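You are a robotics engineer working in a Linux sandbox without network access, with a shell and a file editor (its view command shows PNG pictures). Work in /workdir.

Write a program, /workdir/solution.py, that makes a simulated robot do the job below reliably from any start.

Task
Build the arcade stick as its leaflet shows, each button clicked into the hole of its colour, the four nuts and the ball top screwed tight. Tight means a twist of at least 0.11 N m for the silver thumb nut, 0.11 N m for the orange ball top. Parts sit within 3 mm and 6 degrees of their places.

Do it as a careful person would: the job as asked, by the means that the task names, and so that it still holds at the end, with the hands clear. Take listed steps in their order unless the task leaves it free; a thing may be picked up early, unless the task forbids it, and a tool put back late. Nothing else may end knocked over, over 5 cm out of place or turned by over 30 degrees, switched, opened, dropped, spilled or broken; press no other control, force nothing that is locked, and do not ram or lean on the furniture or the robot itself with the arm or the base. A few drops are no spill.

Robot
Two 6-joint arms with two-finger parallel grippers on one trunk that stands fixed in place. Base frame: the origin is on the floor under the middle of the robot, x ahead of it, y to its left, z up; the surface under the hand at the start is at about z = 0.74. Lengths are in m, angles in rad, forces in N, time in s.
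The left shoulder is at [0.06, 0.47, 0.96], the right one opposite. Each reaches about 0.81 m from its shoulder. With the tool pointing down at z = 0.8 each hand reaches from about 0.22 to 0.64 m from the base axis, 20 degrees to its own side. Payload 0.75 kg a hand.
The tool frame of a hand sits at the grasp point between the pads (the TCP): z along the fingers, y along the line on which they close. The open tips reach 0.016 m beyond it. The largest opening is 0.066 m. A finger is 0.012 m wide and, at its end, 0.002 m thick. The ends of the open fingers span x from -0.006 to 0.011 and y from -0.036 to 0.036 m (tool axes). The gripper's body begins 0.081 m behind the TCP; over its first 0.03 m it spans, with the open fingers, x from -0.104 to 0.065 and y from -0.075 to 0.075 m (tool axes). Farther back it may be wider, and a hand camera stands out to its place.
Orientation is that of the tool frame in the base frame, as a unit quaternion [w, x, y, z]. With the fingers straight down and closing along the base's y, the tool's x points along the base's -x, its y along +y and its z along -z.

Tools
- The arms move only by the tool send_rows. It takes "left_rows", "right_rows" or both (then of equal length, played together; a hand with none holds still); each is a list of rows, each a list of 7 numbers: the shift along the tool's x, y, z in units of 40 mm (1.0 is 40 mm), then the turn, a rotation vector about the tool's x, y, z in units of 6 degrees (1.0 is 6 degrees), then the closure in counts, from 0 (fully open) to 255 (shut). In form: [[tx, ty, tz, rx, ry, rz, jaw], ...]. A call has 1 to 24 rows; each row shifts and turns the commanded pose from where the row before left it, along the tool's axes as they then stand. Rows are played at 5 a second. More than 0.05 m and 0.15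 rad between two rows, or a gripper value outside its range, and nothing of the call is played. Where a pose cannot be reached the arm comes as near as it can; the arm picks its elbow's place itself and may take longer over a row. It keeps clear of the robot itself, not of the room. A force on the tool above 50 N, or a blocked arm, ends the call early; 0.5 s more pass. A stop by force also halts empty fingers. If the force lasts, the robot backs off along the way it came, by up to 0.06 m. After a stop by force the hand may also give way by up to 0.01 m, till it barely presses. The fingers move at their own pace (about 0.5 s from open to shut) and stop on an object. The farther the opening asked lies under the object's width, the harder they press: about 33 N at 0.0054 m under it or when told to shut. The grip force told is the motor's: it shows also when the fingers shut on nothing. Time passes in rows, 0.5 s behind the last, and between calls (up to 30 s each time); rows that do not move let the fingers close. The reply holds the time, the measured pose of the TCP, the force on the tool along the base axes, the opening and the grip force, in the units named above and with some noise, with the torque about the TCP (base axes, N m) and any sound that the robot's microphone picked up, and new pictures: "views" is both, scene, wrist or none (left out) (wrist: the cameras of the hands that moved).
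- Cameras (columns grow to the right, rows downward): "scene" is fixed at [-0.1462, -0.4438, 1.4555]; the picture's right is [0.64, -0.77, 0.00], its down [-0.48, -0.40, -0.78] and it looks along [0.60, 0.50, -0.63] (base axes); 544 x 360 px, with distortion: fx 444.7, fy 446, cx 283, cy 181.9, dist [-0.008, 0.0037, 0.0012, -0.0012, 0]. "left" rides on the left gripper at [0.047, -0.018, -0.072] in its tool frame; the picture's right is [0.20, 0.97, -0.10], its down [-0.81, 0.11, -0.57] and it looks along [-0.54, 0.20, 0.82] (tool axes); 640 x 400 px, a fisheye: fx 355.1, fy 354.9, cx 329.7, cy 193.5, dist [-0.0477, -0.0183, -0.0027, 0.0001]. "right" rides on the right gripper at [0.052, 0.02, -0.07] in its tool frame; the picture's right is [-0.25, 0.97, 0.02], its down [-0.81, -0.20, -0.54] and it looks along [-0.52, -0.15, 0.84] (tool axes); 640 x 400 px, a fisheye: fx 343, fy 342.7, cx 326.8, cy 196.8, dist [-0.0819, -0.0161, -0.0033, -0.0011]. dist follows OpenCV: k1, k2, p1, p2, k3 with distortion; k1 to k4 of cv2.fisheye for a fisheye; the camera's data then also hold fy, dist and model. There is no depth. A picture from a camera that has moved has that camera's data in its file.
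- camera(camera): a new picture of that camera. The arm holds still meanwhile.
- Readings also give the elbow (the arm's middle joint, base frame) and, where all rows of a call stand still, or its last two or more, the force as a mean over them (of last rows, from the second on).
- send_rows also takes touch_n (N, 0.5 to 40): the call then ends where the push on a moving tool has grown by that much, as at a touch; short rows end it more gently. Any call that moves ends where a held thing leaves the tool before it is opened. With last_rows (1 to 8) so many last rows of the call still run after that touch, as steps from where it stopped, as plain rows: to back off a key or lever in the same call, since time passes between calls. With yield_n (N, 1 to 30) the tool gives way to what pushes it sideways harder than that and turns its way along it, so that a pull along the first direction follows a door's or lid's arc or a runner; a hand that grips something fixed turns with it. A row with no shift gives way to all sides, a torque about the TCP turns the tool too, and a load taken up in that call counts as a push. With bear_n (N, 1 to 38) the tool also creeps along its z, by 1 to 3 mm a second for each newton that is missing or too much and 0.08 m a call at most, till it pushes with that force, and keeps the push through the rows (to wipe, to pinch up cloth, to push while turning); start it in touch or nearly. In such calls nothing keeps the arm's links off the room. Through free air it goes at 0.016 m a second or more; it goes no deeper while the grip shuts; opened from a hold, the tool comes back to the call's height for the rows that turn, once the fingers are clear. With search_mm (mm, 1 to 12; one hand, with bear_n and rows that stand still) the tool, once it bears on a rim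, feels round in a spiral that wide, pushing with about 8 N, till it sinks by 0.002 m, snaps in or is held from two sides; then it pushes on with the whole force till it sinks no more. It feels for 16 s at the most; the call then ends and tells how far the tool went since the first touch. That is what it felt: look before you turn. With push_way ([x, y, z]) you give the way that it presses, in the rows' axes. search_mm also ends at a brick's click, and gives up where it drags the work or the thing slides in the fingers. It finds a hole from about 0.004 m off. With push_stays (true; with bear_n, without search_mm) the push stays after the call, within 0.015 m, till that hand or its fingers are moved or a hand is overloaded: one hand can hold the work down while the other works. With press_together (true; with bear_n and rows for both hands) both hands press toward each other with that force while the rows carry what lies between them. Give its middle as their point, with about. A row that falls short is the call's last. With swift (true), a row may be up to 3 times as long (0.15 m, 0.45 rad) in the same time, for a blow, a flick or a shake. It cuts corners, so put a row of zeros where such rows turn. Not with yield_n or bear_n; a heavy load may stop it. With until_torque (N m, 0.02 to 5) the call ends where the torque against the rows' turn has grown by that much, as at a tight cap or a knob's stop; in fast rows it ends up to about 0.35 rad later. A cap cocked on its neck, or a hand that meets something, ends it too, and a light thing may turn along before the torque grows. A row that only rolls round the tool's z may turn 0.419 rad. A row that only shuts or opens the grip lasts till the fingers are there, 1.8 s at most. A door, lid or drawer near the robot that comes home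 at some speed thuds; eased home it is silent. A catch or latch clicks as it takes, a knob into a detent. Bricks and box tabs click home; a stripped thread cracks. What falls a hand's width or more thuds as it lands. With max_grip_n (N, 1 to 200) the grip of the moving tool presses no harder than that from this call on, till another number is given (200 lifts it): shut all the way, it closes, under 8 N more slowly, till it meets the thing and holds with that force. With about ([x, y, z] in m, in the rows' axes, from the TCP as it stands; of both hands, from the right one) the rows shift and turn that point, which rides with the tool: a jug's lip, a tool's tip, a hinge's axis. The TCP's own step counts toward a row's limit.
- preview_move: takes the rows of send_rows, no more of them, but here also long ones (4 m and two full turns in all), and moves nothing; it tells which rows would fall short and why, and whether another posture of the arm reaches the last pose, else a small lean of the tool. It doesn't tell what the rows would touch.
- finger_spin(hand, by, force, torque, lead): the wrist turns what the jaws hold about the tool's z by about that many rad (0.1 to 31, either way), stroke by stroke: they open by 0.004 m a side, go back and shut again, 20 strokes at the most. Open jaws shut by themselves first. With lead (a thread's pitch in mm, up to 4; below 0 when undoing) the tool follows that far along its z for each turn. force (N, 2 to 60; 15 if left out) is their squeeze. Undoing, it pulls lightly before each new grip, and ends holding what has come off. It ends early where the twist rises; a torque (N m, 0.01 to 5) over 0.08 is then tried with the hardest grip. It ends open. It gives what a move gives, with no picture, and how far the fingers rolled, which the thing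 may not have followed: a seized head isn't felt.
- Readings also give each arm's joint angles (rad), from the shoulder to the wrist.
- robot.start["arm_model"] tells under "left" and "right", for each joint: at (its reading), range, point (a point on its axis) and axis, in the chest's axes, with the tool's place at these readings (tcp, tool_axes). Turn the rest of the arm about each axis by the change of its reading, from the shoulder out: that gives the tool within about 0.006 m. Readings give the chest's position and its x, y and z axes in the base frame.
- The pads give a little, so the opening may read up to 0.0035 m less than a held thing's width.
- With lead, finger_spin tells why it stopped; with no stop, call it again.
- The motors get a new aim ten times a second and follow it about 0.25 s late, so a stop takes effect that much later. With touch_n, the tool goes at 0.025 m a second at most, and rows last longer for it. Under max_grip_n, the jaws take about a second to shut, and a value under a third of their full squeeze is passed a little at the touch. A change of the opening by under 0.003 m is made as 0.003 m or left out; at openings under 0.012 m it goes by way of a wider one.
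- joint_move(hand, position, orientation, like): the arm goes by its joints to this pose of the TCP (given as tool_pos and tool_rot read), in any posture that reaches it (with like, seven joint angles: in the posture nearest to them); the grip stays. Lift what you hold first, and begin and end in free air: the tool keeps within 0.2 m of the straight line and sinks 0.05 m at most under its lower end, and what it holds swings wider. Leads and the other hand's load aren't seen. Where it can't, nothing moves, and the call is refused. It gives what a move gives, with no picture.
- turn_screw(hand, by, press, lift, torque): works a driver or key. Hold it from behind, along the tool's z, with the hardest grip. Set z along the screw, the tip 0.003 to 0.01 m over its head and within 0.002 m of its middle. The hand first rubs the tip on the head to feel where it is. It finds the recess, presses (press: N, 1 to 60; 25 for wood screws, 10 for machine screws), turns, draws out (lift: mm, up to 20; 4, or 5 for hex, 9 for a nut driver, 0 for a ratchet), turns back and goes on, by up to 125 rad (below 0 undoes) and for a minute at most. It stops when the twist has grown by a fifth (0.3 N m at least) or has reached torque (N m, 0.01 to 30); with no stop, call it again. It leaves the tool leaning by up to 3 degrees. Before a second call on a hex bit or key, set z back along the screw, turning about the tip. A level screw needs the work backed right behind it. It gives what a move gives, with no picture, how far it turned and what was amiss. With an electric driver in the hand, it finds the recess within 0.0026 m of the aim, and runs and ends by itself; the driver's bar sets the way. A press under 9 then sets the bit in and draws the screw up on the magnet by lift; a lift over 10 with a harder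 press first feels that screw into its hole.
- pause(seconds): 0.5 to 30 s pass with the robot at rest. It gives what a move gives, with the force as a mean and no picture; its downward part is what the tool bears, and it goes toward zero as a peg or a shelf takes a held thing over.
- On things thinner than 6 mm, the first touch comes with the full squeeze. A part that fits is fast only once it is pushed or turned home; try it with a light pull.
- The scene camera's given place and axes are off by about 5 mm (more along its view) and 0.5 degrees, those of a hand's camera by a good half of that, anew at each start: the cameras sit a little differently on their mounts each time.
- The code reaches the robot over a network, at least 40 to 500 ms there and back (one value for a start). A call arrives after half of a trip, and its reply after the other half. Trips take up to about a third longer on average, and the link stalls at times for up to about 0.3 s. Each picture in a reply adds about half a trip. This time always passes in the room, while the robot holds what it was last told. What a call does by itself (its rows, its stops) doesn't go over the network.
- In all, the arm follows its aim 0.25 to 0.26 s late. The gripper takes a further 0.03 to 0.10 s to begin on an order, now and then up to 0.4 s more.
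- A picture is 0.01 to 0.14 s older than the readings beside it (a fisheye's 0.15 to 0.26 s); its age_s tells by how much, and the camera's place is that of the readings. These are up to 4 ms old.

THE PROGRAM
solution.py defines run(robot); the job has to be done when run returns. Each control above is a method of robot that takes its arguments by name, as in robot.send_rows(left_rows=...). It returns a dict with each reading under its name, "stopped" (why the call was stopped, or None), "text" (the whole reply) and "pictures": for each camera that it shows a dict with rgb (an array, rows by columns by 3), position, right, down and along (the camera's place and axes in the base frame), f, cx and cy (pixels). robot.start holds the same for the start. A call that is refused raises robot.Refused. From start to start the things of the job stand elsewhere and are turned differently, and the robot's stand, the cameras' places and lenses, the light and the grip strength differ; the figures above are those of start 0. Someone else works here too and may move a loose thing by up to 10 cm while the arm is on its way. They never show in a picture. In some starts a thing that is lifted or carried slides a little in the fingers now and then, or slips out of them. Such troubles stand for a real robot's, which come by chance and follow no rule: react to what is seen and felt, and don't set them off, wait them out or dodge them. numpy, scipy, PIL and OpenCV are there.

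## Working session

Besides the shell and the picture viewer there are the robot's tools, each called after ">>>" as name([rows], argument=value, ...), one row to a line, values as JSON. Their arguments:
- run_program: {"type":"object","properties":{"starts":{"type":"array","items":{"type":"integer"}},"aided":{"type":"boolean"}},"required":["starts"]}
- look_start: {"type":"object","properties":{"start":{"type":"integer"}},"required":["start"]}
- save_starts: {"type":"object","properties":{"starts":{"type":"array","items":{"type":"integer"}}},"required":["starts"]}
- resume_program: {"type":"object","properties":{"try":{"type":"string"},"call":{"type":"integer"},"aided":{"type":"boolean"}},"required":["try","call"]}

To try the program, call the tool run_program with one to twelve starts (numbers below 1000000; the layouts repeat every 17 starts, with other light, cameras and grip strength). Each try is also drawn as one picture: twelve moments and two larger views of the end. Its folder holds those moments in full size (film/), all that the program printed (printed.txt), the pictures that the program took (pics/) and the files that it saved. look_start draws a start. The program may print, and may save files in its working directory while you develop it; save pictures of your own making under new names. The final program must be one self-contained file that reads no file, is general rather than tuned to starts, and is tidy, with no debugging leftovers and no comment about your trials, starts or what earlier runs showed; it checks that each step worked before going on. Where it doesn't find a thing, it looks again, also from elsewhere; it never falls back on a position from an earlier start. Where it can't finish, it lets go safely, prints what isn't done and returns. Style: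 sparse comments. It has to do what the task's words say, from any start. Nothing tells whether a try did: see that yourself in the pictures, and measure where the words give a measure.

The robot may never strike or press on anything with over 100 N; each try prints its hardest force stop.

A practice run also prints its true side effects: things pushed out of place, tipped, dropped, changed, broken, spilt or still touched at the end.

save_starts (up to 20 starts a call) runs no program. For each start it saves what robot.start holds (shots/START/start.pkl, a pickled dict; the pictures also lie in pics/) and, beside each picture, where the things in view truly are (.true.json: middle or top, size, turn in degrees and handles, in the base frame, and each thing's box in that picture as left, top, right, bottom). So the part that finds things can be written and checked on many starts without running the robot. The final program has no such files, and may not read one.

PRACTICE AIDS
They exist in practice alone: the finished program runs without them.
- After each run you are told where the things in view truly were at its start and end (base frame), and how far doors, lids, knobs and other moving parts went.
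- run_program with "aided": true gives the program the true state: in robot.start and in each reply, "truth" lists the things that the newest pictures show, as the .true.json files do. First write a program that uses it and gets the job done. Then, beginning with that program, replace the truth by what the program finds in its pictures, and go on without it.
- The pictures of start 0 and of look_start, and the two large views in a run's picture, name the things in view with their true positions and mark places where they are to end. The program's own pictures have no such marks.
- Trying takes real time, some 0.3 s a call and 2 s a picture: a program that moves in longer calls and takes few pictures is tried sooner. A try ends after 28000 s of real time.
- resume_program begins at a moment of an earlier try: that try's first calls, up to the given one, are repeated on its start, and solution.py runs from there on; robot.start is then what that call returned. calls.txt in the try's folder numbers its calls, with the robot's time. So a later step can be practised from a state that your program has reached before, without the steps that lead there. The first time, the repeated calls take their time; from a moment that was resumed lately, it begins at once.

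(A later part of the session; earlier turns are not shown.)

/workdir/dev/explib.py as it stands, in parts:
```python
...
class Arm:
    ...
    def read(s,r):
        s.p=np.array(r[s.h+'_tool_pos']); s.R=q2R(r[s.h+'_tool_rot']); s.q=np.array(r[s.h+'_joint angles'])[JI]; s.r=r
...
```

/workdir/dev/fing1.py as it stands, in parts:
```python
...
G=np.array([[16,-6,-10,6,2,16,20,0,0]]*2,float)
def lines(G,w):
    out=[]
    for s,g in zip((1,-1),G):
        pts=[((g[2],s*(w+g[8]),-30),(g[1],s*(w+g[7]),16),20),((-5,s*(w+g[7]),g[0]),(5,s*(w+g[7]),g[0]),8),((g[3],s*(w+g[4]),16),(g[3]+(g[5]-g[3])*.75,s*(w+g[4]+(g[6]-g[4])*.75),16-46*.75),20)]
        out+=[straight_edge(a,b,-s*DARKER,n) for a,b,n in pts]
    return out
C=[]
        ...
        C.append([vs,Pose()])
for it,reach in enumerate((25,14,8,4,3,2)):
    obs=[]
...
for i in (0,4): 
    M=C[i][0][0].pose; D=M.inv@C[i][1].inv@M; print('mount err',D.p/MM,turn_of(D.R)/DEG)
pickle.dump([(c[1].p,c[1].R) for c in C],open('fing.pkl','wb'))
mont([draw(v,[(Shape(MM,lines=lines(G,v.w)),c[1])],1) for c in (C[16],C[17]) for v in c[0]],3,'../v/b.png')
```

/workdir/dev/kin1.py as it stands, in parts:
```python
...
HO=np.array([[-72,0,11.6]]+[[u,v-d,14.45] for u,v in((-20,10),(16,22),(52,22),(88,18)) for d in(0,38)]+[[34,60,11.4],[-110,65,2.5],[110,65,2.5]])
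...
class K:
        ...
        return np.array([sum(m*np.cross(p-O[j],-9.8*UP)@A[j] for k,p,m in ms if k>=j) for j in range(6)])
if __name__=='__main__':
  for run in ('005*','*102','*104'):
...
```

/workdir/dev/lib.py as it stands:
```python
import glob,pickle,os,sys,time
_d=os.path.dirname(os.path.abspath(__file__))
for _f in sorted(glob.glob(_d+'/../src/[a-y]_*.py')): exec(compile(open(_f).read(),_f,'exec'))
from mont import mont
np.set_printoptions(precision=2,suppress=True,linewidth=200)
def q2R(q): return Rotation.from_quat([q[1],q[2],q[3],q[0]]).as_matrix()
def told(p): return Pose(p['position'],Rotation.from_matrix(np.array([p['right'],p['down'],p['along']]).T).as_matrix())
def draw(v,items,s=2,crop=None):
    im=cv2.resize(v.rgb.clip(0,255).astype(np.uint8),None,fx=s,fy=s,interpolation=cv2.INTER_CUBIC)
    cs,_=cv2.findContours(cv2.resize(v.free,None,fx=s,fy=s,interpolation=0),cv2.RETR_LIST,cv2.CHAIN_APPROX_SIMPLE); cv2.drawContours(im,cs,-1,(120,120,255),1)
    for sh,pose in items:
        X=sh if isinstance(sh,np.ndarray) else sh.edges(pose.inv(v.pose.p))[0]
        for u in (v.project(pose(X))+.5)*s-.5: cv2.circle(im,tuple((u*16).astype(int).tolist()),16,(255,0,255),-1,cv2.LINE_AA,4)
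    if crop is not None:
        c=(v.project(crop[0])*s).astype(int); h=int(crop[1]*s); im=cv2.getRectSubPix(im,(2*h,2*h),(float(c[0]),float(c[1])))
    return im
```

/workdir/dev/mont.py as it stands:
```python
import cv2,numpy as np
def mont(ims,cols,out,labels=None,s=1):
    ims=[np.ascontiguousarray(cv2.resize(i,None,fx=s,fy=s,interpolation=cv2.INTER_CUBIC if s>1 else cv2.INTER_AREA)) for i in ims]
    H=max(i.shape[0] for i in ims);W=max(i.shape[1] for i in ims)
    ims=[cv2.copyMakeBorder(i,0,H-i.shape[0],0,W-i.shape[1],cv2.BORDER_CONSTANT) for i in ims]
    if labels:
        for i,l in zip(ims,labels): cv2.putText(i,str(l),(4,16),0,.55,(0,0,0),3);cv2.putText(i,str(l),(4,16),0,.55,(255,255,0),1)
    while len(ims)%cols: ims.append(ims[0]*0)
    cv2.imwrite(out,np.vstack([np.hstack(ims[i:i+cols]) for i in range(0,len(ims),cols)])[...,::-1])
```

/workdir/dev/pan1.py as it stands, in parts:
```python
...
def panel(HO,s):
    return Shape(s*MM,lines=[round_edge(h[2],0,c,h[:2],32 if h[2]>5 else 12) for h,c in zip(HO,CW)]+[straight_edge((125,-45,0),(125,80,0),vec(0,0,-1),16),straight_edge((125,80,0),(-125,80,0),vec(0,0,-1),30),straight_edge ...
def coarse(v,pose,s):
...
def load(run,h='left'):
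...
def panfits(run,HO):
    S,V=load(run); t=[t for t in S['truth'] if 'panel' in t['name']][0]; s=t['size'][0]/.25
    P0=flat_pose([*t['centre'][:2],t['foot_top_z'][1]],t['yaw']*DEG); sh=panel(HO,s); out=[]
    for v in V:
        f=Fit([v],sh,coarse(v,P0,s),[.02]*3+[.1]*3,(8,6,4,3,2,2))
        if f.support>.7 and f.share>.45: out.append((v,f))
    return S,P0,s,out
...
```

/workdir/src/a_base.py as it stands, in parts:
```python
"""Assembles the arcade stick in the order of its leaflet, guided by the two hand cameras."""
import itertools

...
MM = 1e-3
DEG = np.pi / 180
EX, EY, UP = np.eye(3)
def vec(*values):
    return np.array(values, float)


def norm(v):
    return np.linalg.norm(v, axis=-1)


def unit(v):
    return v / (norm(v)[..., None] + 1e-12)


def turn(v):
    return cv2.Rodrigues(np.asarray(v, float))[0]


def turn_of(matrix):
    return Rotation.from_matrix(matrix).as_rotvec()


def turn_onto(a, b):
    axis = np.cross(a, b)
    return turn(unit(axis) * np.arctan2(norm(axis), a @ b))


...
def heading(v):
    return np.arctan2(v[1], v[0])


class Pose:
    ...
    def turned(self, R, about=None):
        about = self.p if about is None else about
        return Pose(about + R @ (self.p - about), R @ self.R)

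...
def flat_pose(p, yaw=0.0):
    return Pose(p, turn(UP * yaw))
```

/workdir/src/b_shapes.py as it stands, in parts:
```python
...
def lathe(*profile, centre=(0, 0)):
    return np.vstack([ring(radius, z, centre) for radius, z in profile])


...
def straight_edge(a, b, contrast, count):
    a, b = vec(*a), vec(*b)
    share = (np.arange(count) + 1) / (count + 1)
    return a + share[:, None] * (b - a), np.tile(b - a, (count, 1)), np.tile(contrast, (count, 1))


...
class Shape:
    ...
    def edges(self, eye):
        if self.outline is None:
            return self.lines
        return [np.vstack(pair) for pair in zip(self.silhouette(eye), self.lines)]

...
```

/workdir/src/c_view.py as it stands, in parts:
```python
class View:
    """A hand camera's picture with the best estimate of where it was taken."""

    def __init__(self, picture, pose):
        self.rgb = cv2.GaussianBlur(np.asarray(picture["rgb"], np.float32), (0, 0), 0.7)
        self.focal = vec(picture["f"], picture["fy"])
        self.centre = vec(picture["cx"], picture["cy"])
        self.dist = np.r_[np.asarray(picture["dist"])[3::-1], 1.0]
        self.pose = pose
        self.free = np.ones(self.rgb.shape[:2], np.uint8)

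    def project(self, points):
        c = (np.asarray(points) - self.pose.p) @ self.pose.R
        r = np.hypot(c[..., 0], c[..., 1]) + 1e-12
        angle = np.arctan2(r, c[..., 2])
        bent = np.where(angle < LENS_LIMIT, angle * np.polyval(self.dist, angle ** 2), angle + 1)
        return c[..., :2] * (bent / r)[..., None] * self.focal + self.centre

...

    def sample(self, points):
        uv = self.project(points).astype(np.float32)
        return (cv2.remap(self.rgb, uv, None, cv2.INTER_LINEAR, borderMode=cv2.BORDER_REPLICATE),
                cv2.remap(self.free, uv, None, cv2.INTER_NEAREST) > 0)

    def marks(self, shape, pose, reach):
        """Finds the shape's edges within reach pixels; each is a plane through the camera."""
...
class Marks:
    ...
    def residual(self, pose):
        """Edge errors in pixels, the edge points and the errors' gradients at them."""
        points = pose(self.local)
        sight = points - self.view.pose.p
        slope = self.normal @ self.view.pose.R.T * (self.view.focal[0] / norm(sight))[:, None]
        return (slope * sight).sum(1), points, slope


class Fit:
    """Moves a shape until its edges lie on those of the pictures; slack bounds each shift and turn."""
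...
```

View /workdir/v/b.png

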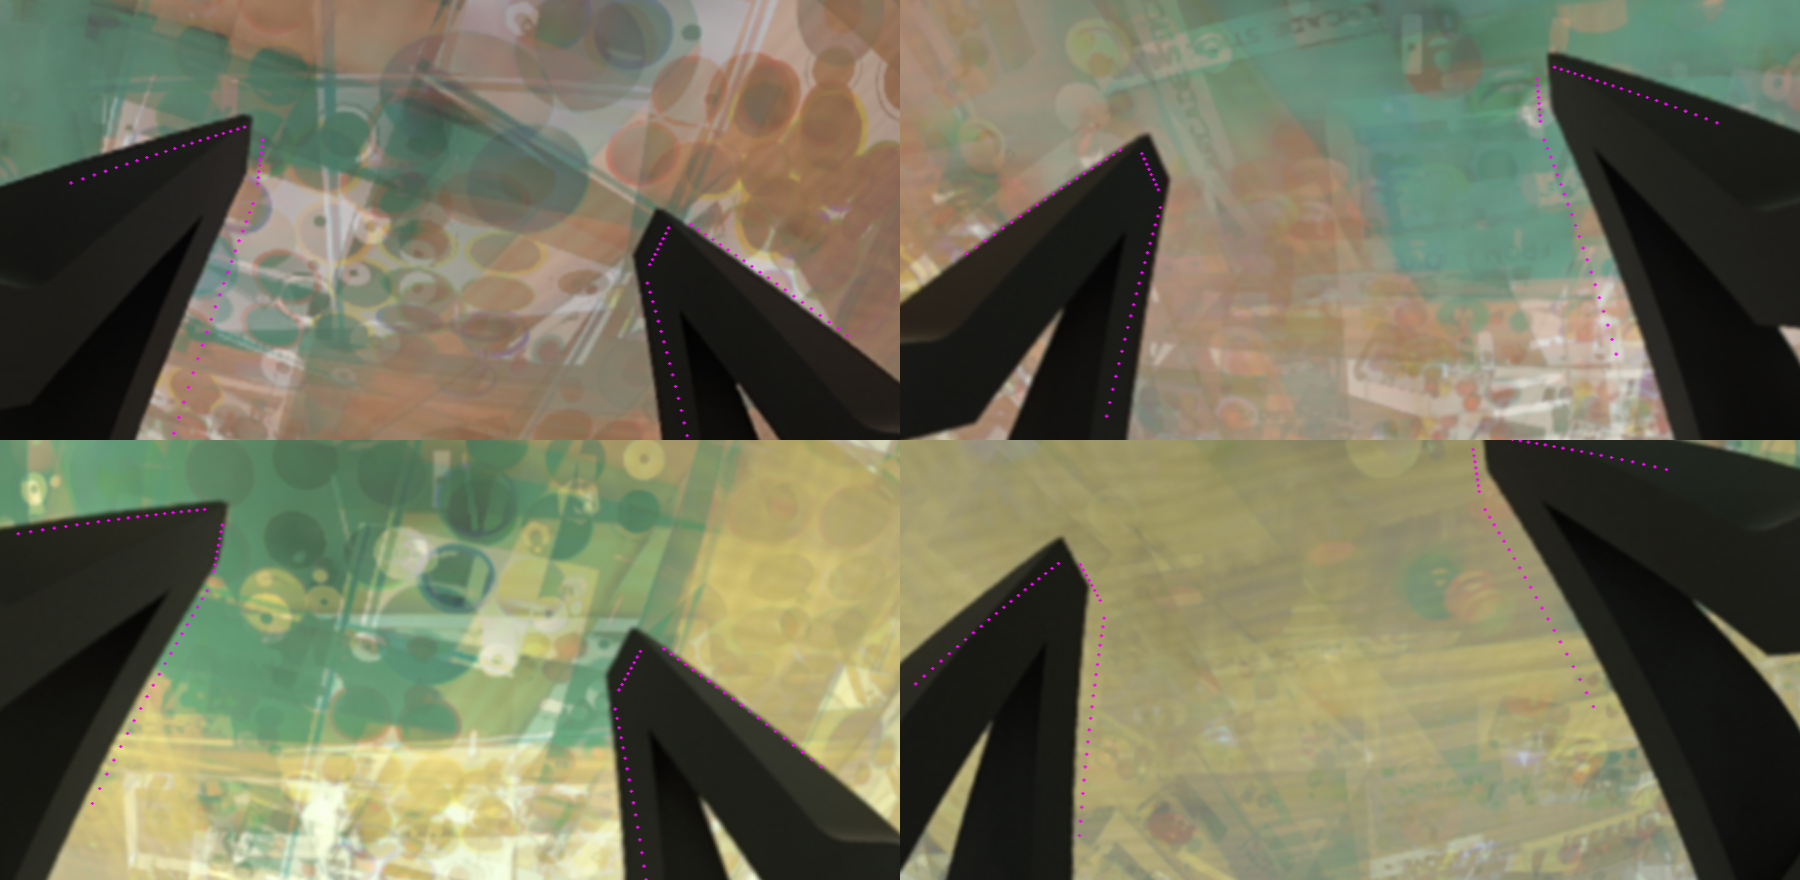

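```bash
cd /workdir/dev; cat > fing2.py <<'E'
src=open('fing1.py').read().split('for it,reach')[0]
exec(src)
G0=G[0].copy()
for it,reach in enumerate((8,5,4,3,2)):
    obs=[]
    for i,c in enumerate(C):
        v=c[0][0]
        if it<2: c[1]=Fit([v],Shape(MM,lines=lines(G,v.w)),Pose(),[.003]*3+[.005]*3,(25,25,reach)).pose
        for v in c[0][:1 if it<1 else 2 if it<3 else 3]:
            sh=Shape(MM,lines=lines(G,v.w)); m=v.marks(sh,c[1],reach); k=norm(m.local[:,None]-sh.lines[0]).argmin(1)
            sg=np.repeat([1,-1],48)[k]; ok=(sg*(sg*v.w*MM-v.pose.p[1])>.004)|(k%48>=28); m.weight=m.weight*ok
            obs.append((i,v,m,k))
    x0=np.r_[G[0],np.ravel([np.r_[c[1].p/MM,turn_of(c[1].R)/DEG] for c in C])]
    def res(x):
        g=np.array([x[:9]]*2); y=x[9:].reshape(-1,6); P=[Pose(a[:3]*MM,turn(a[3:]*DEG)) for a in y]; X0=Shape(MM,lines=lines(g,0)).lines[0]; sg=np.repeat([1,-1],48)
        r=[(y/[2.5,2.5,2.5,.3,.3,.3]).ravel()*.5,(x[:9]-G0)*.2]
        for i,v,m,k in obs:
            m.local=(X0+sg[:,None]*EY*v.w*MM)[k]; e=m.residual(P[i])[0]; r.append(e/np.sqrt(1+abs(e)/(reach/6))*m.weight*.5)
        return np.concatenate(r)
    s=least_squares(res,x0,max_nfev=8); G=np.array([s.x[:9]]*2); y=s.x[9:].reshape(-1,6)
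    for c,a in zip(C,y): c[1]=Pose(a[:3]*MM,turn(a[3:]*DEG))
    print(np.median(abs(s.fun))*2,G[0],y.std(0),y.mean(0))
for i in (0,4): 
    M=C[i][0][0].pose; D=M.inv@C[i][1].inv@M; print('mount err',D.p/MM,turn_of(D.R)/DEG)
mont([draw(v,[(Shape(MM,lines=lines(G,v.w)),c[1])],1.5)[120:500,150:790] for c in (C[16],C[17]) for v in c[0]],3,'../v/b.png')
E
time python3 fing2.py
```

```text
0.08220220211249332 [ 13.37  -0.23 -15.67   8.24   0.45  17.41  20.46  -1.18   3.11] [1.71 1.63 2.68 0.1  0.09 0.14] [ 0.12  0.06 -0.01  0.04  0.    0.  ]
0.09433809330507391 [ 16.23  -1.9  -18.36   8.05   2.21  17.24  22.32  -0.     4.51] [1.75 1.63 2.74 0.12 0.11 0.17] [-0.31  0.06 -0.04  0.05 -0.02 -0.01]
0.08344712734052699 [ 16.06  -2.   -18.46   7.88   2.11  17.05  22.22  -0.02   4.52] [1.75 1.63 2.74 0.11 0.1  0.16] [-0.19  0.06  0.22  0.05 -0.01 -0.01]
0.08374624382620412 [ 16.1   -1.99 -18.54   7.92   1.94  17.01  22.29  -0.05   4.55] [1.75 1.63 2.74 0.12 0.1  0.18] [-0.16  0.06  0.18  0.06 -0.01 -0.  ]
0.07892494392177793 [ 16.16  -2.05 -18.59   7.88   1.94  16.97  22.29  -0.04   4.55] [1.75 1.63 2.74 0.11 0.1  0.18] [-0.11  0.06  0.16  0.05 -0.   -0.  ]
mount err [0.08 0.46 2.88] [ 0.05 -0.09  0.21]
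mount err [ 0.98  0.48 -5.57] [-0.06  0.19  0.03]
real	0m24.736s
user	0m32.091s
sys	0m0.410s
```

View /workdir/v/b.png

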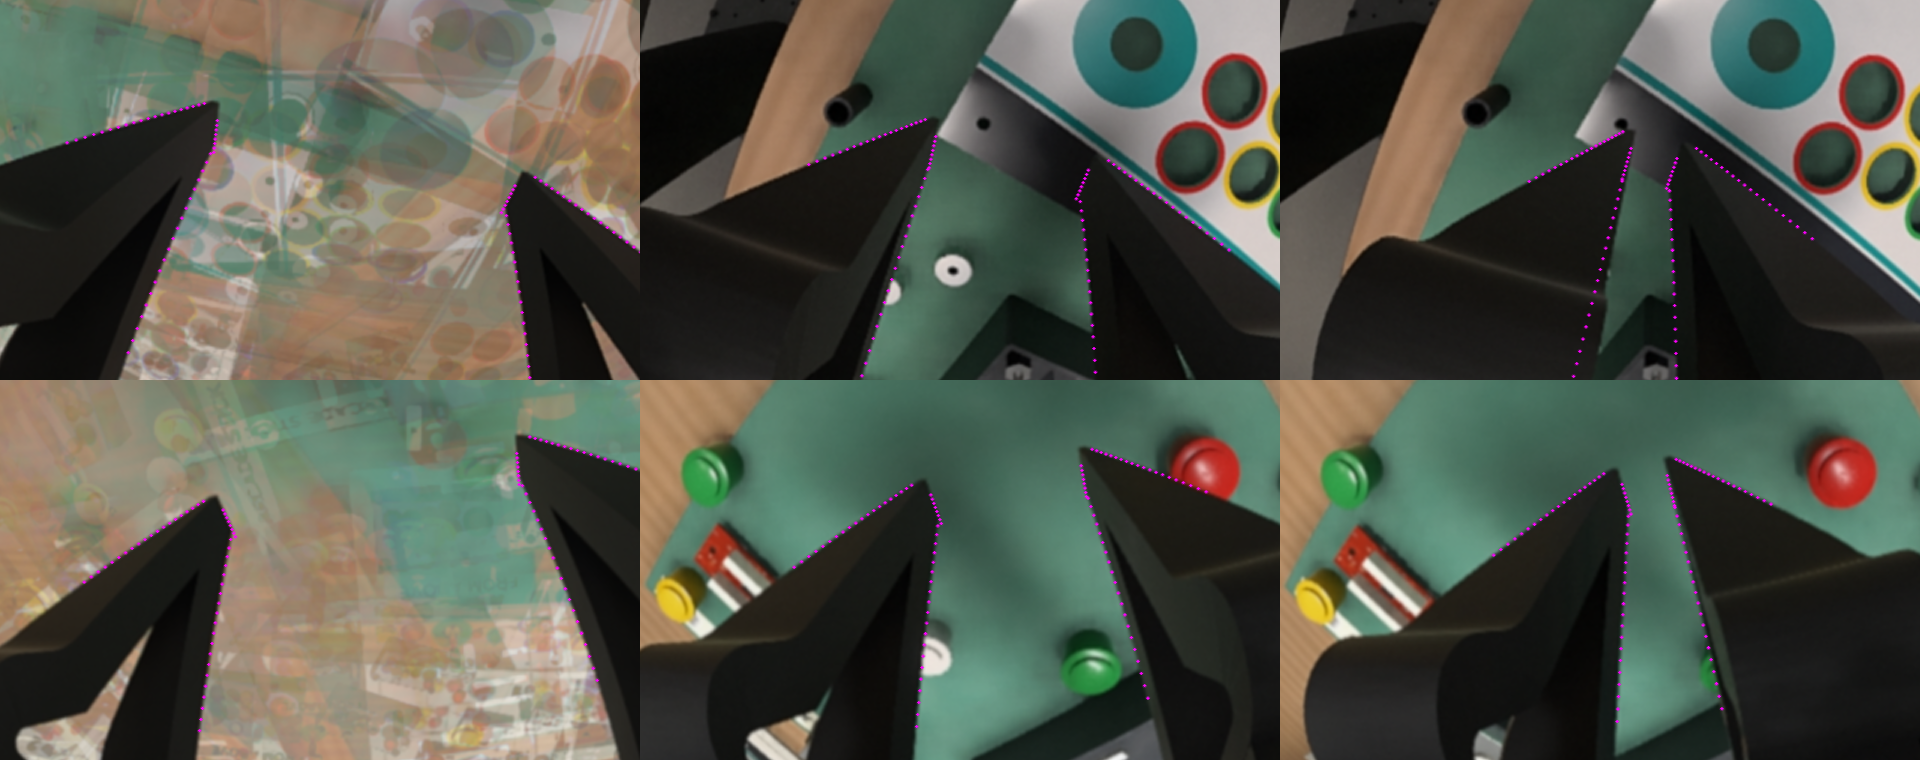

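```bash
cd /workdir/dev
cat > t.py <<'E'
from lib import *
from scipy.optimize import least_squares
JI=[0,1,3,4,5,6]
def fk(q,x,sh):
    R=turn(-UP*q[0])@turn(EY*q[1]); p=sh+x[5:8]+R@vec(x[0],0,x[1]); R=R@turn(EY*q[2]); p=p+R@vec(0,0,x[2])
    R=R@turn(-UP*q[3])@turn(EY*q[4])@turn(-UP*q[5]); return Pose(p+R@vec(x[4],0,x[3]),R)
for f in ('008_start102','009_start110','009_start117'):
  S,L=pickle.load(open(f'../runs/{f}/log.pkl','rb'))
  for h,sg in(('left',1),('right',-1)):
    D=[(np.array(l['r'][h+'_joint angles'])[JI],np.array(l['r'][h+'_tool_pos']),q2R(l['r'][h+'_tool_rot'])) for l in L if l['h']==h]
    res=lambda x:np.ravel([(fk(q,x,vec(.06,.47*sg,.96)).p-p)/MM for q,p,R in D])
    s=least_squares(res,[.06,.3,.3,.2,0,0,0,0]); print(s.x/MM,s.fun.std(),np.mean([turn_of(R.T@fk(q,s.x,0).R) for q,p,R in D],0)/DEG,S['chest position'])
p=L[3]['r']['pictures']['right']; print({k:np.array(v).tolist() for k,v in p.items() if k!='rgb'}); print(S['arm_model']['left']['point'],S['arm_model']['left'].keys()); print(L[3]['r']['text'])
E
python3 t.py
```

```text
[ 59.97 299.93 299.64 200.14   0.    -0.13  -0.04   0.46] 0.23329688916296268 [0.01 0.06 0.02] [-0.0001, -0.0, 0.9601]
[-45.98 -25.37 -39.15 106.93   8.51 397.46 198.37  76.87] 75.79863364806508 [-1.77  0.02 55.99] [-0.0001, -0.0, 0.9601]
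[ 59.97 300.01 299.2  199.28  -0.02   0.26  -0.31  -0.75] 0.21145649225202937 [-0.02  0.05  0.01] [-0.0, -0.0, 0.9598]
[-46.33 -23.29 -34.42 106.11   6.55 391.61 201.83  75.78] 75.95174198390177 [-1.72  0.03 56.02] [-0.0, -0.0, 0.9598]
[ 59.36 299.81 300.56 200.38  -0.12  -0.29   0.21   1.04] 0.26967355033075263 [0.02 0.07 0.07] [-0.0001, -0.0001, 0.96]
[-45.26 -22.   -38.95 103.62   7.58 394.9  199.49  71.17] 75.86710912011738 [-1.79  0.03 55.98] [-0.0001, -0.0001, 0.96]
{'position': [0.3867, -0.3171, 1.0475], 'right': [0.2983, 0.9535, 0.0435], 'down': [0.803, -0.2754, 0.5286], 'along': [0.5159, -0.1227, -0.8478], 'f': 328.5, 'cx': 332.9, 'cy': 200.4, 'fy': 328.3, 'dist': [-0.0485, -0.0083, -0.0034, 0.001], 'model': 'fisheye', 'age_s': 0.254}
[[0.06, 0.47, -0.048], [0.06, 0.47, 0.0], [0.06, 0.47, 0.0], [0.1803, 0.2968, 0.2215], [0.2941, 0.133, 0.2061], [0.351, 0.0511, 0.1984], [0.3494, 0.0531, 0.0937]] dict_keys(['at', 'range', 'point', 'axis', 'slides', 'tcp', 'tool_axes'])
clock: 7.0
left_tool_pos: [0.2795, 0.3993, 0.9861]
left_tool_rot: [-0.094, 0.0, 0.996, 0.004]
left_force: [6.1, -3.2, 1.4]
left_moment: [0.07, 0.03, 0.06]
left_width: 0.0659
left_finger_force: 0.0
left_joint angles: [0.274, -0.267, 0.0, 2.115, 0.044, 1.475, 0.264]
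left_elbow: [0.0393, 0.476, 1.2651]
right_tool_pos: [0.4343, -0.3303, 0.9725]
right_tool_rot: [-0.014, 0.0, 1.0, -0.004]
right_force: [-7.6, -2.4, -2.3]
right_moment: [-0.01, 0.12, -0.12]
right_width: 0.0659
right_finger_force: 0.2
right_joint angles: [0.356, 0.187, 0.0, 1.627, 0.002, 1.358, 0.354]
right_elbow: [0.167, -0.4301, 1.2439]
right joints allow a turn about the tool's z of: [2.618, -3.316]
chest position: [-0.0001, -0.0001, 0.96]
chest axes: [[1.0, 0.0, 0.0], [0.0, 1.0, 0.0], [0.0, 0.0, 1.0]]
```

```bash
cd /workdir; cat > src/d_kin.py <<'E'


UPPER_ARM, FOREARM, HAND = vec(0.06, 0, 0.3), 0.3, 0.2
JOINT_AXES = (UP, EY, EY, UP, EY, UP)
JOINT_LOW = vec(-2.9, -1.5, 0.42, -2.0, 0.25, -2.95)
JOINT_HIGH = vec(2.9, 1.17, 2.7, 2.0, 2.1, 2.95)
FINGERTIP = vec(3, 0, 16) * MM


def finger_solids(opening):
    """Convex pieces of both fingers in the tool frame."""
    tip = np.vstack([box((-2, 7.9), (0, 2), (16,)), box((-18.6, 17), (4.5, 22.3), (-30,))])
    root = np.vstack([box((-17, 16.5), (3.5, 27), (-23,)), box((-19, 19), (4, 35), (-32,)),
                      box((-30, 22), (4, 40), (-81,))])
    return [(solid * MM + EY * opening / 2) * vec(1, side, 1) for solid in (tip, root) for side in (1, -1)]


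def finger_outline(opening):
    y = opening / 2 / MM
    sides = (((-18.6, y + 4.55, -30), (-2, y, 16), 20), ((-1.5, y, 16.1), (7.4, y, 16.1), 8),
             ((7.9, y + 1.95, 16), (14.7, y + 17.2, -18.5), 20))
    return Shape(MM, lines=[straight_edge(a * vec(1, side, 1), b * vec(1, side, 1), -side * DARKER, count)
                            for a, b, count in sides for side in (1, -1)])


class Linkage:
    """One arm's geometry, its joints' zero errors and the place of its camera."""

    def __init__(self, start, side):
        self.side = side
        self.signs = vec(-1, 1, 1, -1, 1, -1) if side == "left" else np.ones(6)
        self.shoulder = vec(*start["arm_model"][side]["point"][1]) + start["chest position"]
        self.offsets = np.zeros(6)
        self.told_mount = self.forward(self.joints(start)).inv @ self.told_camera(start["pictures"][side])
        self.mount = self.told_mount

    def joints(self, reading):
        return np.delete(reading[self.side + "_joint angles"], 2) * self.signs

    @staticmethod
    def told_camera(picture):
        return Pose(picture["position"], turn(turn_of(np.c_[picture["right"], picture["down"], picture["along"]])))

    def frames(self, q):
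        pose, frames = Pose(self.shoulder), []
        for axis, angle, link in zip(JOINT_AXES, q, (0 * UP, UPPER_ARM, FOREARM * UP, 0 * UP, 0 * UP, HAND * UP)):
            frames.append((pose.p, pose.R @ axis))
            R = pose.R @ turn(axis * angle)
            pose = Pose(pose.p + R @ link, R)
        return pose, np.array(frames)

    def forward(self, q):
        return self.frames(q)[0]

    def inverse(self, pose):
        wrist = pose.p - HAND * pose.axis - self.shoulder
        upper, kink = norm(UPPER_ARM), np.arctan2(UPPER_ARM[0], UPPER_ARM[2])
        bend = np.arccos(np.clip((wrist @ wrist - upper ** 2 - FOREARM ** 2) / (2 * upper * FOREARM), -1, 1))
        lean = (np.arctan2(norm(wrist[:2]), wrist[2])
                - np.arctan2(FOREARM * np.sin(bend), upper + FOREARM * np.cos(bend)))
        W = (turn(UP * heading(wrist)) @ turn(EY * (lean + bend))).T @ pose.R
        return vec(heading(wrist), lean - kink, bend + kink,
                   heading(W[:, 2]), np.arccos(np.clip(W[2, 2], -1, 1)), np.arctan2(W[2, 1], -W[2, 0]))

    def margins(self, pose):
        q = self.inverse(pose) - self.offsets
        return np.minimum(q - JOINT_LOW, JOINT_HIGH - q)

    def view(self, picture, opening):
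        view = View(picture, self, self.inverse(self.told_camera(picture) @ self.told_mount.inv))
        view.opening = opening
        self.settle(view)
        return view

    def settle(self, view):
        view.tool = self.forward(view.joints + self.offsets + view.play)
        view.pose = view.tool @ self.mount

    def find_mount(self, views):
        """The fingers stay put in the picture while the room changes, which shows where the camera sits."""
        steady = copy.copy(views[0])
        steady.rgb = np.percentile([view.rgb for view in views], 75, axis=0).astype(np.float32)
        steady.pose, steady.free = self.told_mount, np.ones_like(steady.free)
        fit = Fit([steady], finger_outline(steady.opening), Pose(), [3 * MM] * 3 + [0.3 * DEG] * 3,
                  (30, 25, 10, 4, 2), swell=0.15)
        if fit.support > 0.6:
            self.mount = fit.pose.inv @ self.told_mount
E
python3 - <<'E'
import re
s=open('/workdir/src/c_view.py').read()
s=s.replace('''    def __init__(self, picture, pose):''','''    def __init__(self, picture, arm, joints):''').replace('''        self.pose = pose
        self.free''','''        self.arm, self.joints, self.play = arm, joints, np.zeros(6)
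        self.pose = self.tool = self.opening = None
        self.free''')
s=s.replace('''    def sample(self''','''    def cover(self, solids, grow=0):
        """Which pixels these convex solids cover."""
        mask = np.zeros(self.rgb.shape[:2], np.uint8)
        for solid in solids:
            c = (solid - self.pose.p) @ turn_onto(UP, unit(solid.mean(0) - self.pose.p))
            flat = (c[:, :2] / np.maximum(c[:, 2:], 1e-3)).astype(np.float32)
            corner = solid[cv2.convexHull(flat, returnPoints=False).ravel()]
            share = np.linspace(0, 1, 12 if len(corner) < 12 else 2)[:, None]
            rim = corner[:, None] + share * (np.roll(corner, -1, 0) - corner)[:, None]
            cv2.fillPoly(mask, [(self.project(rim.reshape(-1, 3)) * 8).astype(np.int32)], 1, shift=3)
        return cv2.dilate(mask, np.ones((2 * grow + 1,) * 2)) > 0

    def without(self, solids, grow=1):
        view = copy.copy(self)
        view.free = self.free * ~self.cover(solids, grow)
        return view

    def mask_fingers(self):
        rows, columns = np.indices(self.rgb.shape[:2])
        radius = np.hypot(columns - self.centre[0], rows - self.centre[1])
        fingers = self.cover([self.tool(solid) for solid in finger_solids(self.opening)], 1)
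        self.free = ((radius < 0.47 * self.rgb.shape[1]) & ~fingers).astype(np.uint8)

    def sample(self''')
open('/workdir/src/c_view.py','w').write(s)
s=open('/workdir/src/a_base.py').read().replace('import itertools','import copy\nimport itertools'); open('/workdir/src/a_base.py','w').write(s)
E
cd dev; cat >> lib.py <<'E'
def survey(run,tags=None):
    S,L=pickle.load(open(glob.glob(f'/workdir/runs/{run}/log.pkl')[0],'rb')); V=[]; A={}
    for h in('right','left'):
        a=A[h]=Linkage(S,h); vs=[]
        for l in L:
            if l['h']==h and l['r']['pictures'] and l['r'][h+'_width']>.06: v=a.view(l['r']['pictures'][h],l['r'][h+'_width']); v.tag=l['tag']; vs.append(v)
        a.find_mount(vs)
        for v in vs: a.settle(v); v.mask_fingers()
        V+=vs
    return S,A,V
E
cat > t.py <<'E'
from lib import *
ims=[]
for r in('*110','*104'):
    S,A,V=survey(r); S,L=pickle.load(open(glob.glob(f'/workdir/runs/{r}/log.pkl')[0],'rb'))
    for h in A:
        for l in [l for l in L if l['h']==h and l['tag']=='finger'][1:]:
            v=A[h].view(l['r']['pictures'][h],l['r'][h+'_width']); v.mask_fingers(); ims.append(draw(v,[],1))
mont(ims,4,'../v/a.png',s=.75)
E
python3 t.py
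```

```text
(no output)
```

View /workdir/v/a.png

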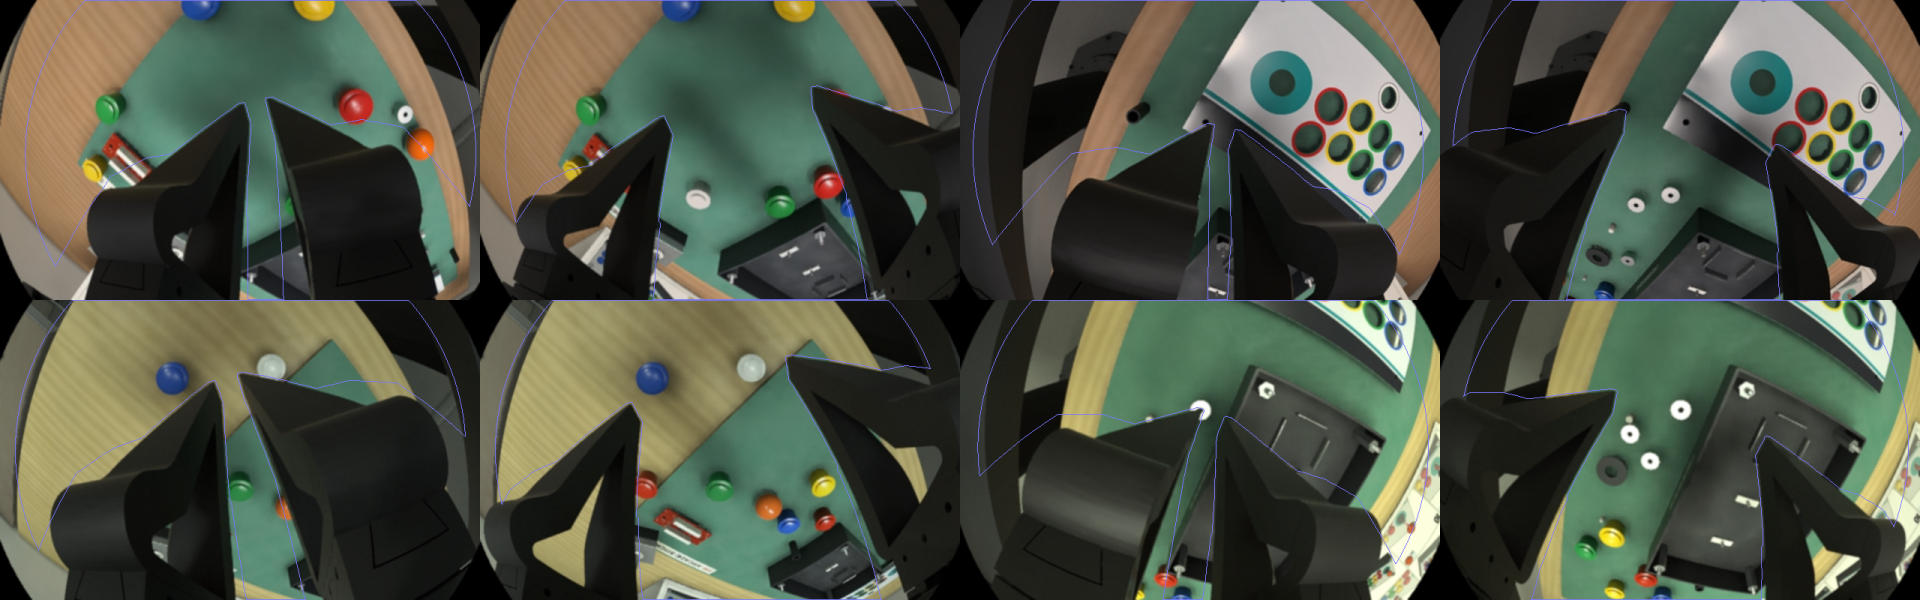

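```bash
cd /workdir; python3 - <<'E'
s=open('src/d_kin.py').read()
s=s.replace('''    root = np.vstack([box((-17, 16.5), (3.5, 27), (-23,)), box((-19, 19), (4, 35), (-32,)),
                      box((-30, 22), (4, 40), (-81,))])''','''    root = np.vstack([box((-17, 16.5), (3.5, 22), (-24,)), box((-20, 19), (4, 30), (-33, -50)),
                      box((-30, 22), (4, 20), (-81,))])''')
open('src/d_kin.py','w').write(s)
E
cat > src/f_calib.py <<'E'


ZERO_SPREAD = vec(1.5, 1.5, 1.5, 2, 2, 4) * DEG
MOUNT_SPREAD = np.r_[[0.4 * MM] * 3, [0.25 * DEG] * 3]
PLAY_SPREAD = 0.08 * DEG


def adjust(sightings, rounds=(30, 15, 8, 4, 2, 1, 1, 0.7, 0.7)):
    """Fits the arms' zero errors, the things' poses and their common size to all (thing, marks) at once."""
    arms = list(dict.fromkeys(marks.view.arm for _, marks in sightings))
    views = list(dict.fromkeys(marks.view for _, marks in sightings))
    things = list(dict.fromkeys(thing for thing, _ in sightings))
    spreads = ([(arm, np.r_[ZERO_SPREAD, MOUNT_SPREAD]) for arm in arms] + [(v, [PLAY_SPREAD] * 6) for v in views]
               + [(thing, [0.1, 0.1, 0.05, 0.3, 0.3]) for thing in things] + [("size", [0.05])])
    ends = np.cumsum([len(spread) for _, spread in spreads])
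    index = {key: np.arange(end - len(spread), end) for (key, spread), end in zip(spreads, ends)}
    prior = 1 / np.concatenate([spread for _, spread in spreads]) ** 2
    state = np.zeros(len(prior))
    for arm in arms:
        state[index[arm][:6]] = arm.offsets
    for view in views:
        state[index[view]] = view.play
    for tolerance in rounds:
        H, gradient = np.diag(prior), prior * state
        for thing, marks in sightings:
            view = marks.view
            error, points, slope = marks.residual(thing.pose)
            error += state[index[thing][4]]
            frames = view.arm.frames(view.joints + view.arm.offsets)[1]
            joints = -np.column_stack([np.cross(points - at, slope) @ axis for at, axis in frames])
            J = np.c_[joints, -slope @ view.tool.R, -np.cross(points - view.tool(FINGERTIP), slope) @ view.tool.R,
                      joints, slope, np.cross(points - thing.pose.p, slope)[:, 2], np.ones(len(error)),
                      (slope * (points - thing.pose.p)).sum(1)]
            columns = np.r_[index[view.arm], index[view], index[thing], index["size"]]
            weight = marks.weight / (tolerance ** 2 + error ** 2) * 2 / (1 + len(error) / 100)
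            weight /= 1 + (np.median(abs(error)) / tolerance) ** 2
            H[np.ix_(columns, columns)] += (J.T * weight) @ J
            gradient[columns] += (J.T * weight) @ error
        step = -np.linalg.solve(H, gradient)
        state += step
        for arm in arms:
            change = step[index[arm]]
            arm.offsets = arm.offsets + change[:6]
            arm.mount = arm.mount.turned(turn(change[9:]), FINGERTIP) + change[6:9]
        for view in views:
            view.play = state[index[view]]
            view.arm.settle(view)
        for thing in things:
            thing.pose = thing.pose.turned(turn(UP * step[index[thing][3]])) + step[index[thing][:3]]
        for _, marks in sightings:
            marks.local = marks.local * np.exp(step[-1])
    return np.exp(state[-1])
E
cd dev; cat > geom.py <<'E'
from lib import *
from pan1 import panel,coarse
from kin1 import HO
from scipy.spatial import cKDTree
class T:
    def __init__(s,name,pose): s.name,s.pose,s.true=name,pose,pose
TINT=dict(red=vec(1,-.6,-.4),yellow=vec(.6,.4,-1.4),green=vec(-.7,1,-.6),blue=vec(-.5,-.5,1),orange=vec(1,-.2,-.8))
def btn(x,s,c,count=60): return Shape(s*MM,[lathe((x[0],x[3]),(x[0],x[4])),lathe((x[1],0),(x[1],x[3])),lathe((x[2],x[4]),(x[2],x[5]))],outline=OTHER,tint=TINT.get(c),count=count)
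BX=[16.5,14.5,12.5,21,24,28]
def tpose(t,top=0): return flat_pose([*t['centre'][:2],t['foot_top_z'][top]],t['yaw']*DEG)
def boot(run):
    S,A,V=survey(run); t=[t for t in S['truth'] if 'panel' in t['name']][0]; s=t['size'][0]/.25
    P=T('panel',tpose(t,1)); sg=[]; TH=[P]
    for v in V:
        if v.arm.side=='right': continue
        f=Fit([v],panel(HO,s),coarse(v,P.pose,s),[.02]*3+[.1]*3,(8,6,4,3,2,2))
        if f.support>.7 and f.share>.4: sg.append((P,f.marks[0]))
    TH+=[T(t['name'].split()[0],tpose(t)) for t in S['truth'] if 'arcade' in t['name'] and t['tilt']==0]
    for rs in((20,12,6,3,2),(8,4,2)):
        s2=list(sg)
        for th in TH[1:]:
            for v in V:
                f=Fit([v],btn(BX,s,th.name),th.pose,[.02]*3+[.02]*3,rs)
                if f.support>.75 and f.share>.9: s2.append((th,f.marks[0]))
        k=adjust(s2); s*=k
        for v in V: v.arm.settle(v)
        print(len(sg),len(s2),s,t['size'][0]/.25,[a.offsets/DEG for a in A.values()])
    print(np.array([(t.pose.p-t.true.p)/MM for t in TH]).T)
    return S,A,V,TH,s
def tune(fn,x,cases,slack,sig,reaches=(5,3,2,2),own=None):
    """cases: [views,pose]; fn(x,count)->Shape"""
    x=np.array(x,float); x0=x.copy(); sig=np.ones(len(x))*sig; n=len(x)
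    for reach in reaches:
        H=np.diag(1/sig**2); g=(x-x0)/sig**2; es=[]
        for c in cases:
            f=Fit(c[0],fn(x,60),c[1],slack,(reach*2,reach),swell=.05)
            if not f.marks: continue
            c[1]=f.pose; Js=[];E=[];W=[]
            for m in f.marks:
                if len(m.local)<6: continue
                e,X,sl=m.residual(f.pose); eye=f.pose.inv(m.view.pose.p); cols=[]
                def near(y):
                    p,t,_=fn(y,600).edges(eye); k=cKDTree(p).query(m.local)[1]; t=unit(t[k]); d=p[k]-m.local; return d-t*(d*t).sum(1)[:,None]
                for i in range(n):
                    d=np.eye(n)[i]*.02; cols.append((sl*(((near(x+d)-near(x-d)).clip(-1e-4,1e-4))@f.pose.R.T)).sum(1)/.04)
                J=np.c_[np.array(cols).T,sl,np.cross(X-f.pose.p,sl)]; w=m.weight/(1+(e/(.3*reach))**2); es.append(e)
                B=np.c_[sl,np.cross(X-f.pose.p,sl)]; Wm=np.diag(w); Wm=Wm-Wm@B@np.linalg.solve(B.T@Wm@B+np.diag(1/np.r_[[.0007]*3,[.003]*3]**2),B.T@Wm)
                Js.append(J.T@Wm@J);E.append(J.T@Wm@e)
            if not Js: continue
            Hc=sum(Js)+np.diag(np.r_[np.zeros(n),1/np.array(slack)**2]); gc=sum(E); K=Hc[:n,n:]@np.linalg.inv(Hc[n:,n:])
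            H+=Hc[:n,:n]-K@Hc[n:,:n]; g+=gc[:n]-K@gc[n:]
        x-=np.linalg.solve(H,g)
    print('x',x,'\nsd',np.sqrt(np.diag(np.linalg.inv(H)))*.5,'res',np.median(abs(np.concatenate(es))).round(2))
    return x
if __name__=='__main__':
    import geom
    D=geom.boot('005*'); S,A,V,TH,s=D
    for v in V: v.rgb=v.rgb.astype(np.float16)
    pickle.dump(D,open('g5.pkl','wb'))
    for r in('*110','*104'): geom.boot(r)
E
time python3 geom.py
```

```text
23 116 0.9883004430384158 0.992 [array([-0.38,  0.04,  0.06,  0.43,  1.05, -1.07]), array([ 0.38,  0.12, -0.11, -0.43,  1.13,  2.07])]
23 134 0.9874577223477521 0.992 [array([-0.38,  0.16, -0.06,  0.44,  1.15, -1.09]), array([ 0.36, -0.05,  0.08, -0.43,  1.09,  2.05])]
[[-4.27 -2.45 -1.44 -1.53 -2.76 -2.04 -2.66 -1.69]
 [ 1.07 -1.65  0.27  0.47 -1.25  0.24 -0.62 -0.29]
 [-0.26 -1.27 -0.48 -0.2  -0.63 -0.54 -0.74 -0.48]]
10 43 0.9942720774720644 1.0 [array([ 0.14,  0.05,  0.18,  0.04, -1.37,  3.77]), array([ 1.99, -0.13,  0.08, -2.81,  2.48, -0.3 ])]
10 49 0.994696923750612 1.0 [array([ 0.25, -0.12,  0.17,  0.14, -1.31,  3.7 ]), array([ 1.95, -0.3 ,  0.21, -2.8 ,  2.45, -0.32])]
[[-6.93  1.98  1.9   2.63  6.14  2.06  5.47  3.78]
 [ 5.58  2.21  2.85  1.41  3.18  3.72  2.41  1.57]
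 [ 0.63 -1.21 -0.48 -1.56 -2.94 -0.24 -2.92 -2.42]]
7 36 0.9460152777244194 0.956 [array([ 0.17,  0.46, -0.34, -1.35, -0.4 ,  0.82]), array([ 0.8 ,  0.14, -0.12, -0.23,  0.22,  5.44])]
7 47 0.9491220425880059 0.956 [array([ 0.51,  0.18, -0.23, -1.32, -0.47,  0.74]), array([ 0.22, -0.21,  0.45, -0.12, -0.28,  5.23])]
[[-0.75  3.06  1.66  1.19  1.68  1.08  1.84  2.6 ]
 [ 0.95  0.96  1.72  2.05  1.86  2.56  0.5   0.06]
 [ 0.72  0.23  1.61  1.32  0.53  0.17  0.32 -0.22]]
real	0m10.931s
user	0m10.522s
sys	0m0.594s
```

```bash
cd /workdir/dev; cat > t.py <<'E'
from geom import *
S,A,V,TH,s=pickle.load(open('g5.pkl','rb'))
for v in V: v.rgb=v.rgb.astype(np.float32)
x=tune(lambda x,n:btn(x,s,None,n),BX,[[[v for v in V if norm(v.pose.p-t.pose.p)<.2 and Fit([v],btn(BX,s,t.name),t.pose,[.001]*6,(3,2)).support>.8],t.pose] for t in TH[1:]],[.003]*3+[1e-4]*3,2)
P=flat_pose((.523,.07,.7475),-94*DEG)
sh=Shape(s*MM,[box((-125,125),(-80,80),(0,45))],outline=DARKER,count=120)
f=Fit(V,sh,P,[.01,.01,.001,1e-4,1e-4,.1],(10,6,4,3)); print(f.pose.p/MM,f.pose.yaw/DEG,f.support); P=f.pose
g=np.stack(np.meshgrid(np.arange(-140,140,.45),np.arange(95,-95,-.45)),-1)
sc=[(v.sample(P(np.dstack([g,0*g[...,0]+5])*MM*s))[1].mean()*unit(v.pose.p-P.p)[2]**2/norm(v.pose.p-P.p),i) for i,v in enumerate(V)]
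ims=[]
for (_,i),z in zip(sorted(sc)[::-1][:6],(10,10,10,10,45,45)):
    im=V[i].sample(P(np.dstack([g,0*g[...,0]+z])*MM*s))[0]; im=((im/255)**.6*255).astype(np.uint8)
    for u in range(-120,121,20):
        for w in range(-80,81,20): cv2.circle(im,(int((u+140)/.45),int((95-w)/.45)),1,(255,255,0),-1)
    ims.append(im); print(i,P.inv(V[i].pose.p)/MM)
mont(ims,3,'../v/a.png')
E
time python3 t.py
```

```text
Traceback (most recent call last):
  File "/workdir/dev/t.py", line 4, in <module>
    x=tune(lambda x,n:btn(x,s,None,n),BX,[[[v for v in V if norm(v.pose.p-t.pose.p)<.2 and Fit([v],btn(BX,s,t.name),t.pose,[.001]*6,(3,2)).support>.8],t.pose] for t in TH[1:]],[.003]*3+[1e-4]*3,2)
  File "/workdir/dev/geom.py", line 36, in tune
    f=Fit(c[0],fn(x,60),c[1],slack,(reach*2,reach),swell=.05)
  File "/workdir/dev/../src/c_view.py", line 112, in __init__
    sure = np.concatenate([m.weight for m in marks])
ValueError: need at least one array to concatenate

real	0m0.586s
user	0m0.604s
sys	0m0.183s
```

View /workdir/v/a.png

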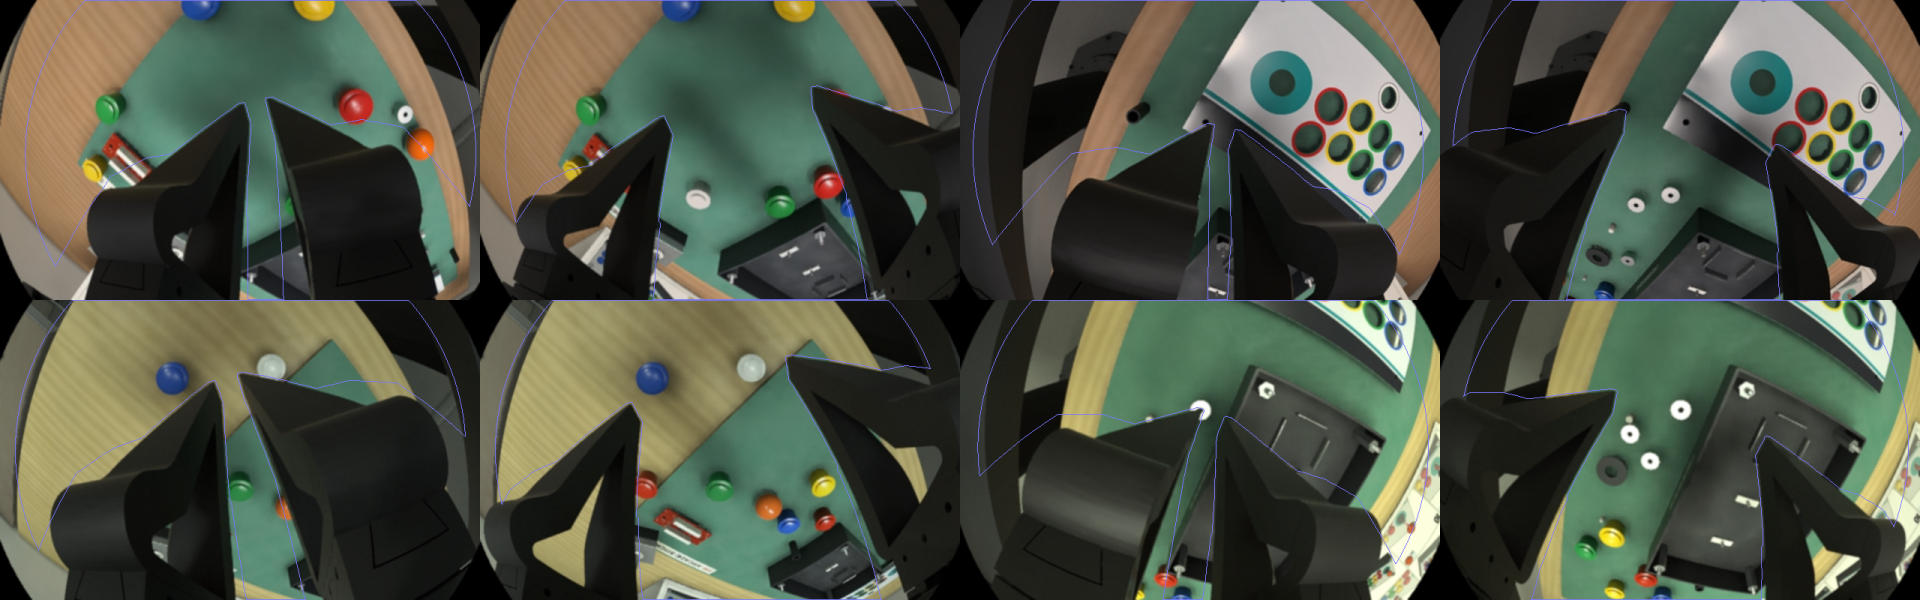

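```bash
cd /workdir/dev; rm ../v/*.png; python3 - <<'E'
s=open('../src/c_view.py').read()
s=s.replace("sure = np.concatenate([m.weight for m in marks])","sure = np.concatenate([[]] + [m.weight for m in marks])")
open('../src/c_view.py','w').write(s)
E
echo "for _f in glob.glob('/workdir/v/[ab].png'): os.remove(_f)" >> lib.py; time python3 t.py
```

```text
x [16.63 13.99 12.38 22.06 23.08 28.03] 
sd [0.11 0.18 0.32 0.41 0.28 0.47] res 0.08
[520.56  78.91 747.08] -93.38605014132807 0.5941263910506773
40 [ 71.24 -97.26 234.5 ]
19 [  75.66 -128.85  227.29]
25 [  53.8  -156.69  202.13]
35 [-155.97 -126.14  283.51]
12 [  80.77 -126.98  139.61]
32 [ 168.75 -117.97  323.01]
real	0m2.557s
user	0m2.393s
sys	0m0.463s
```

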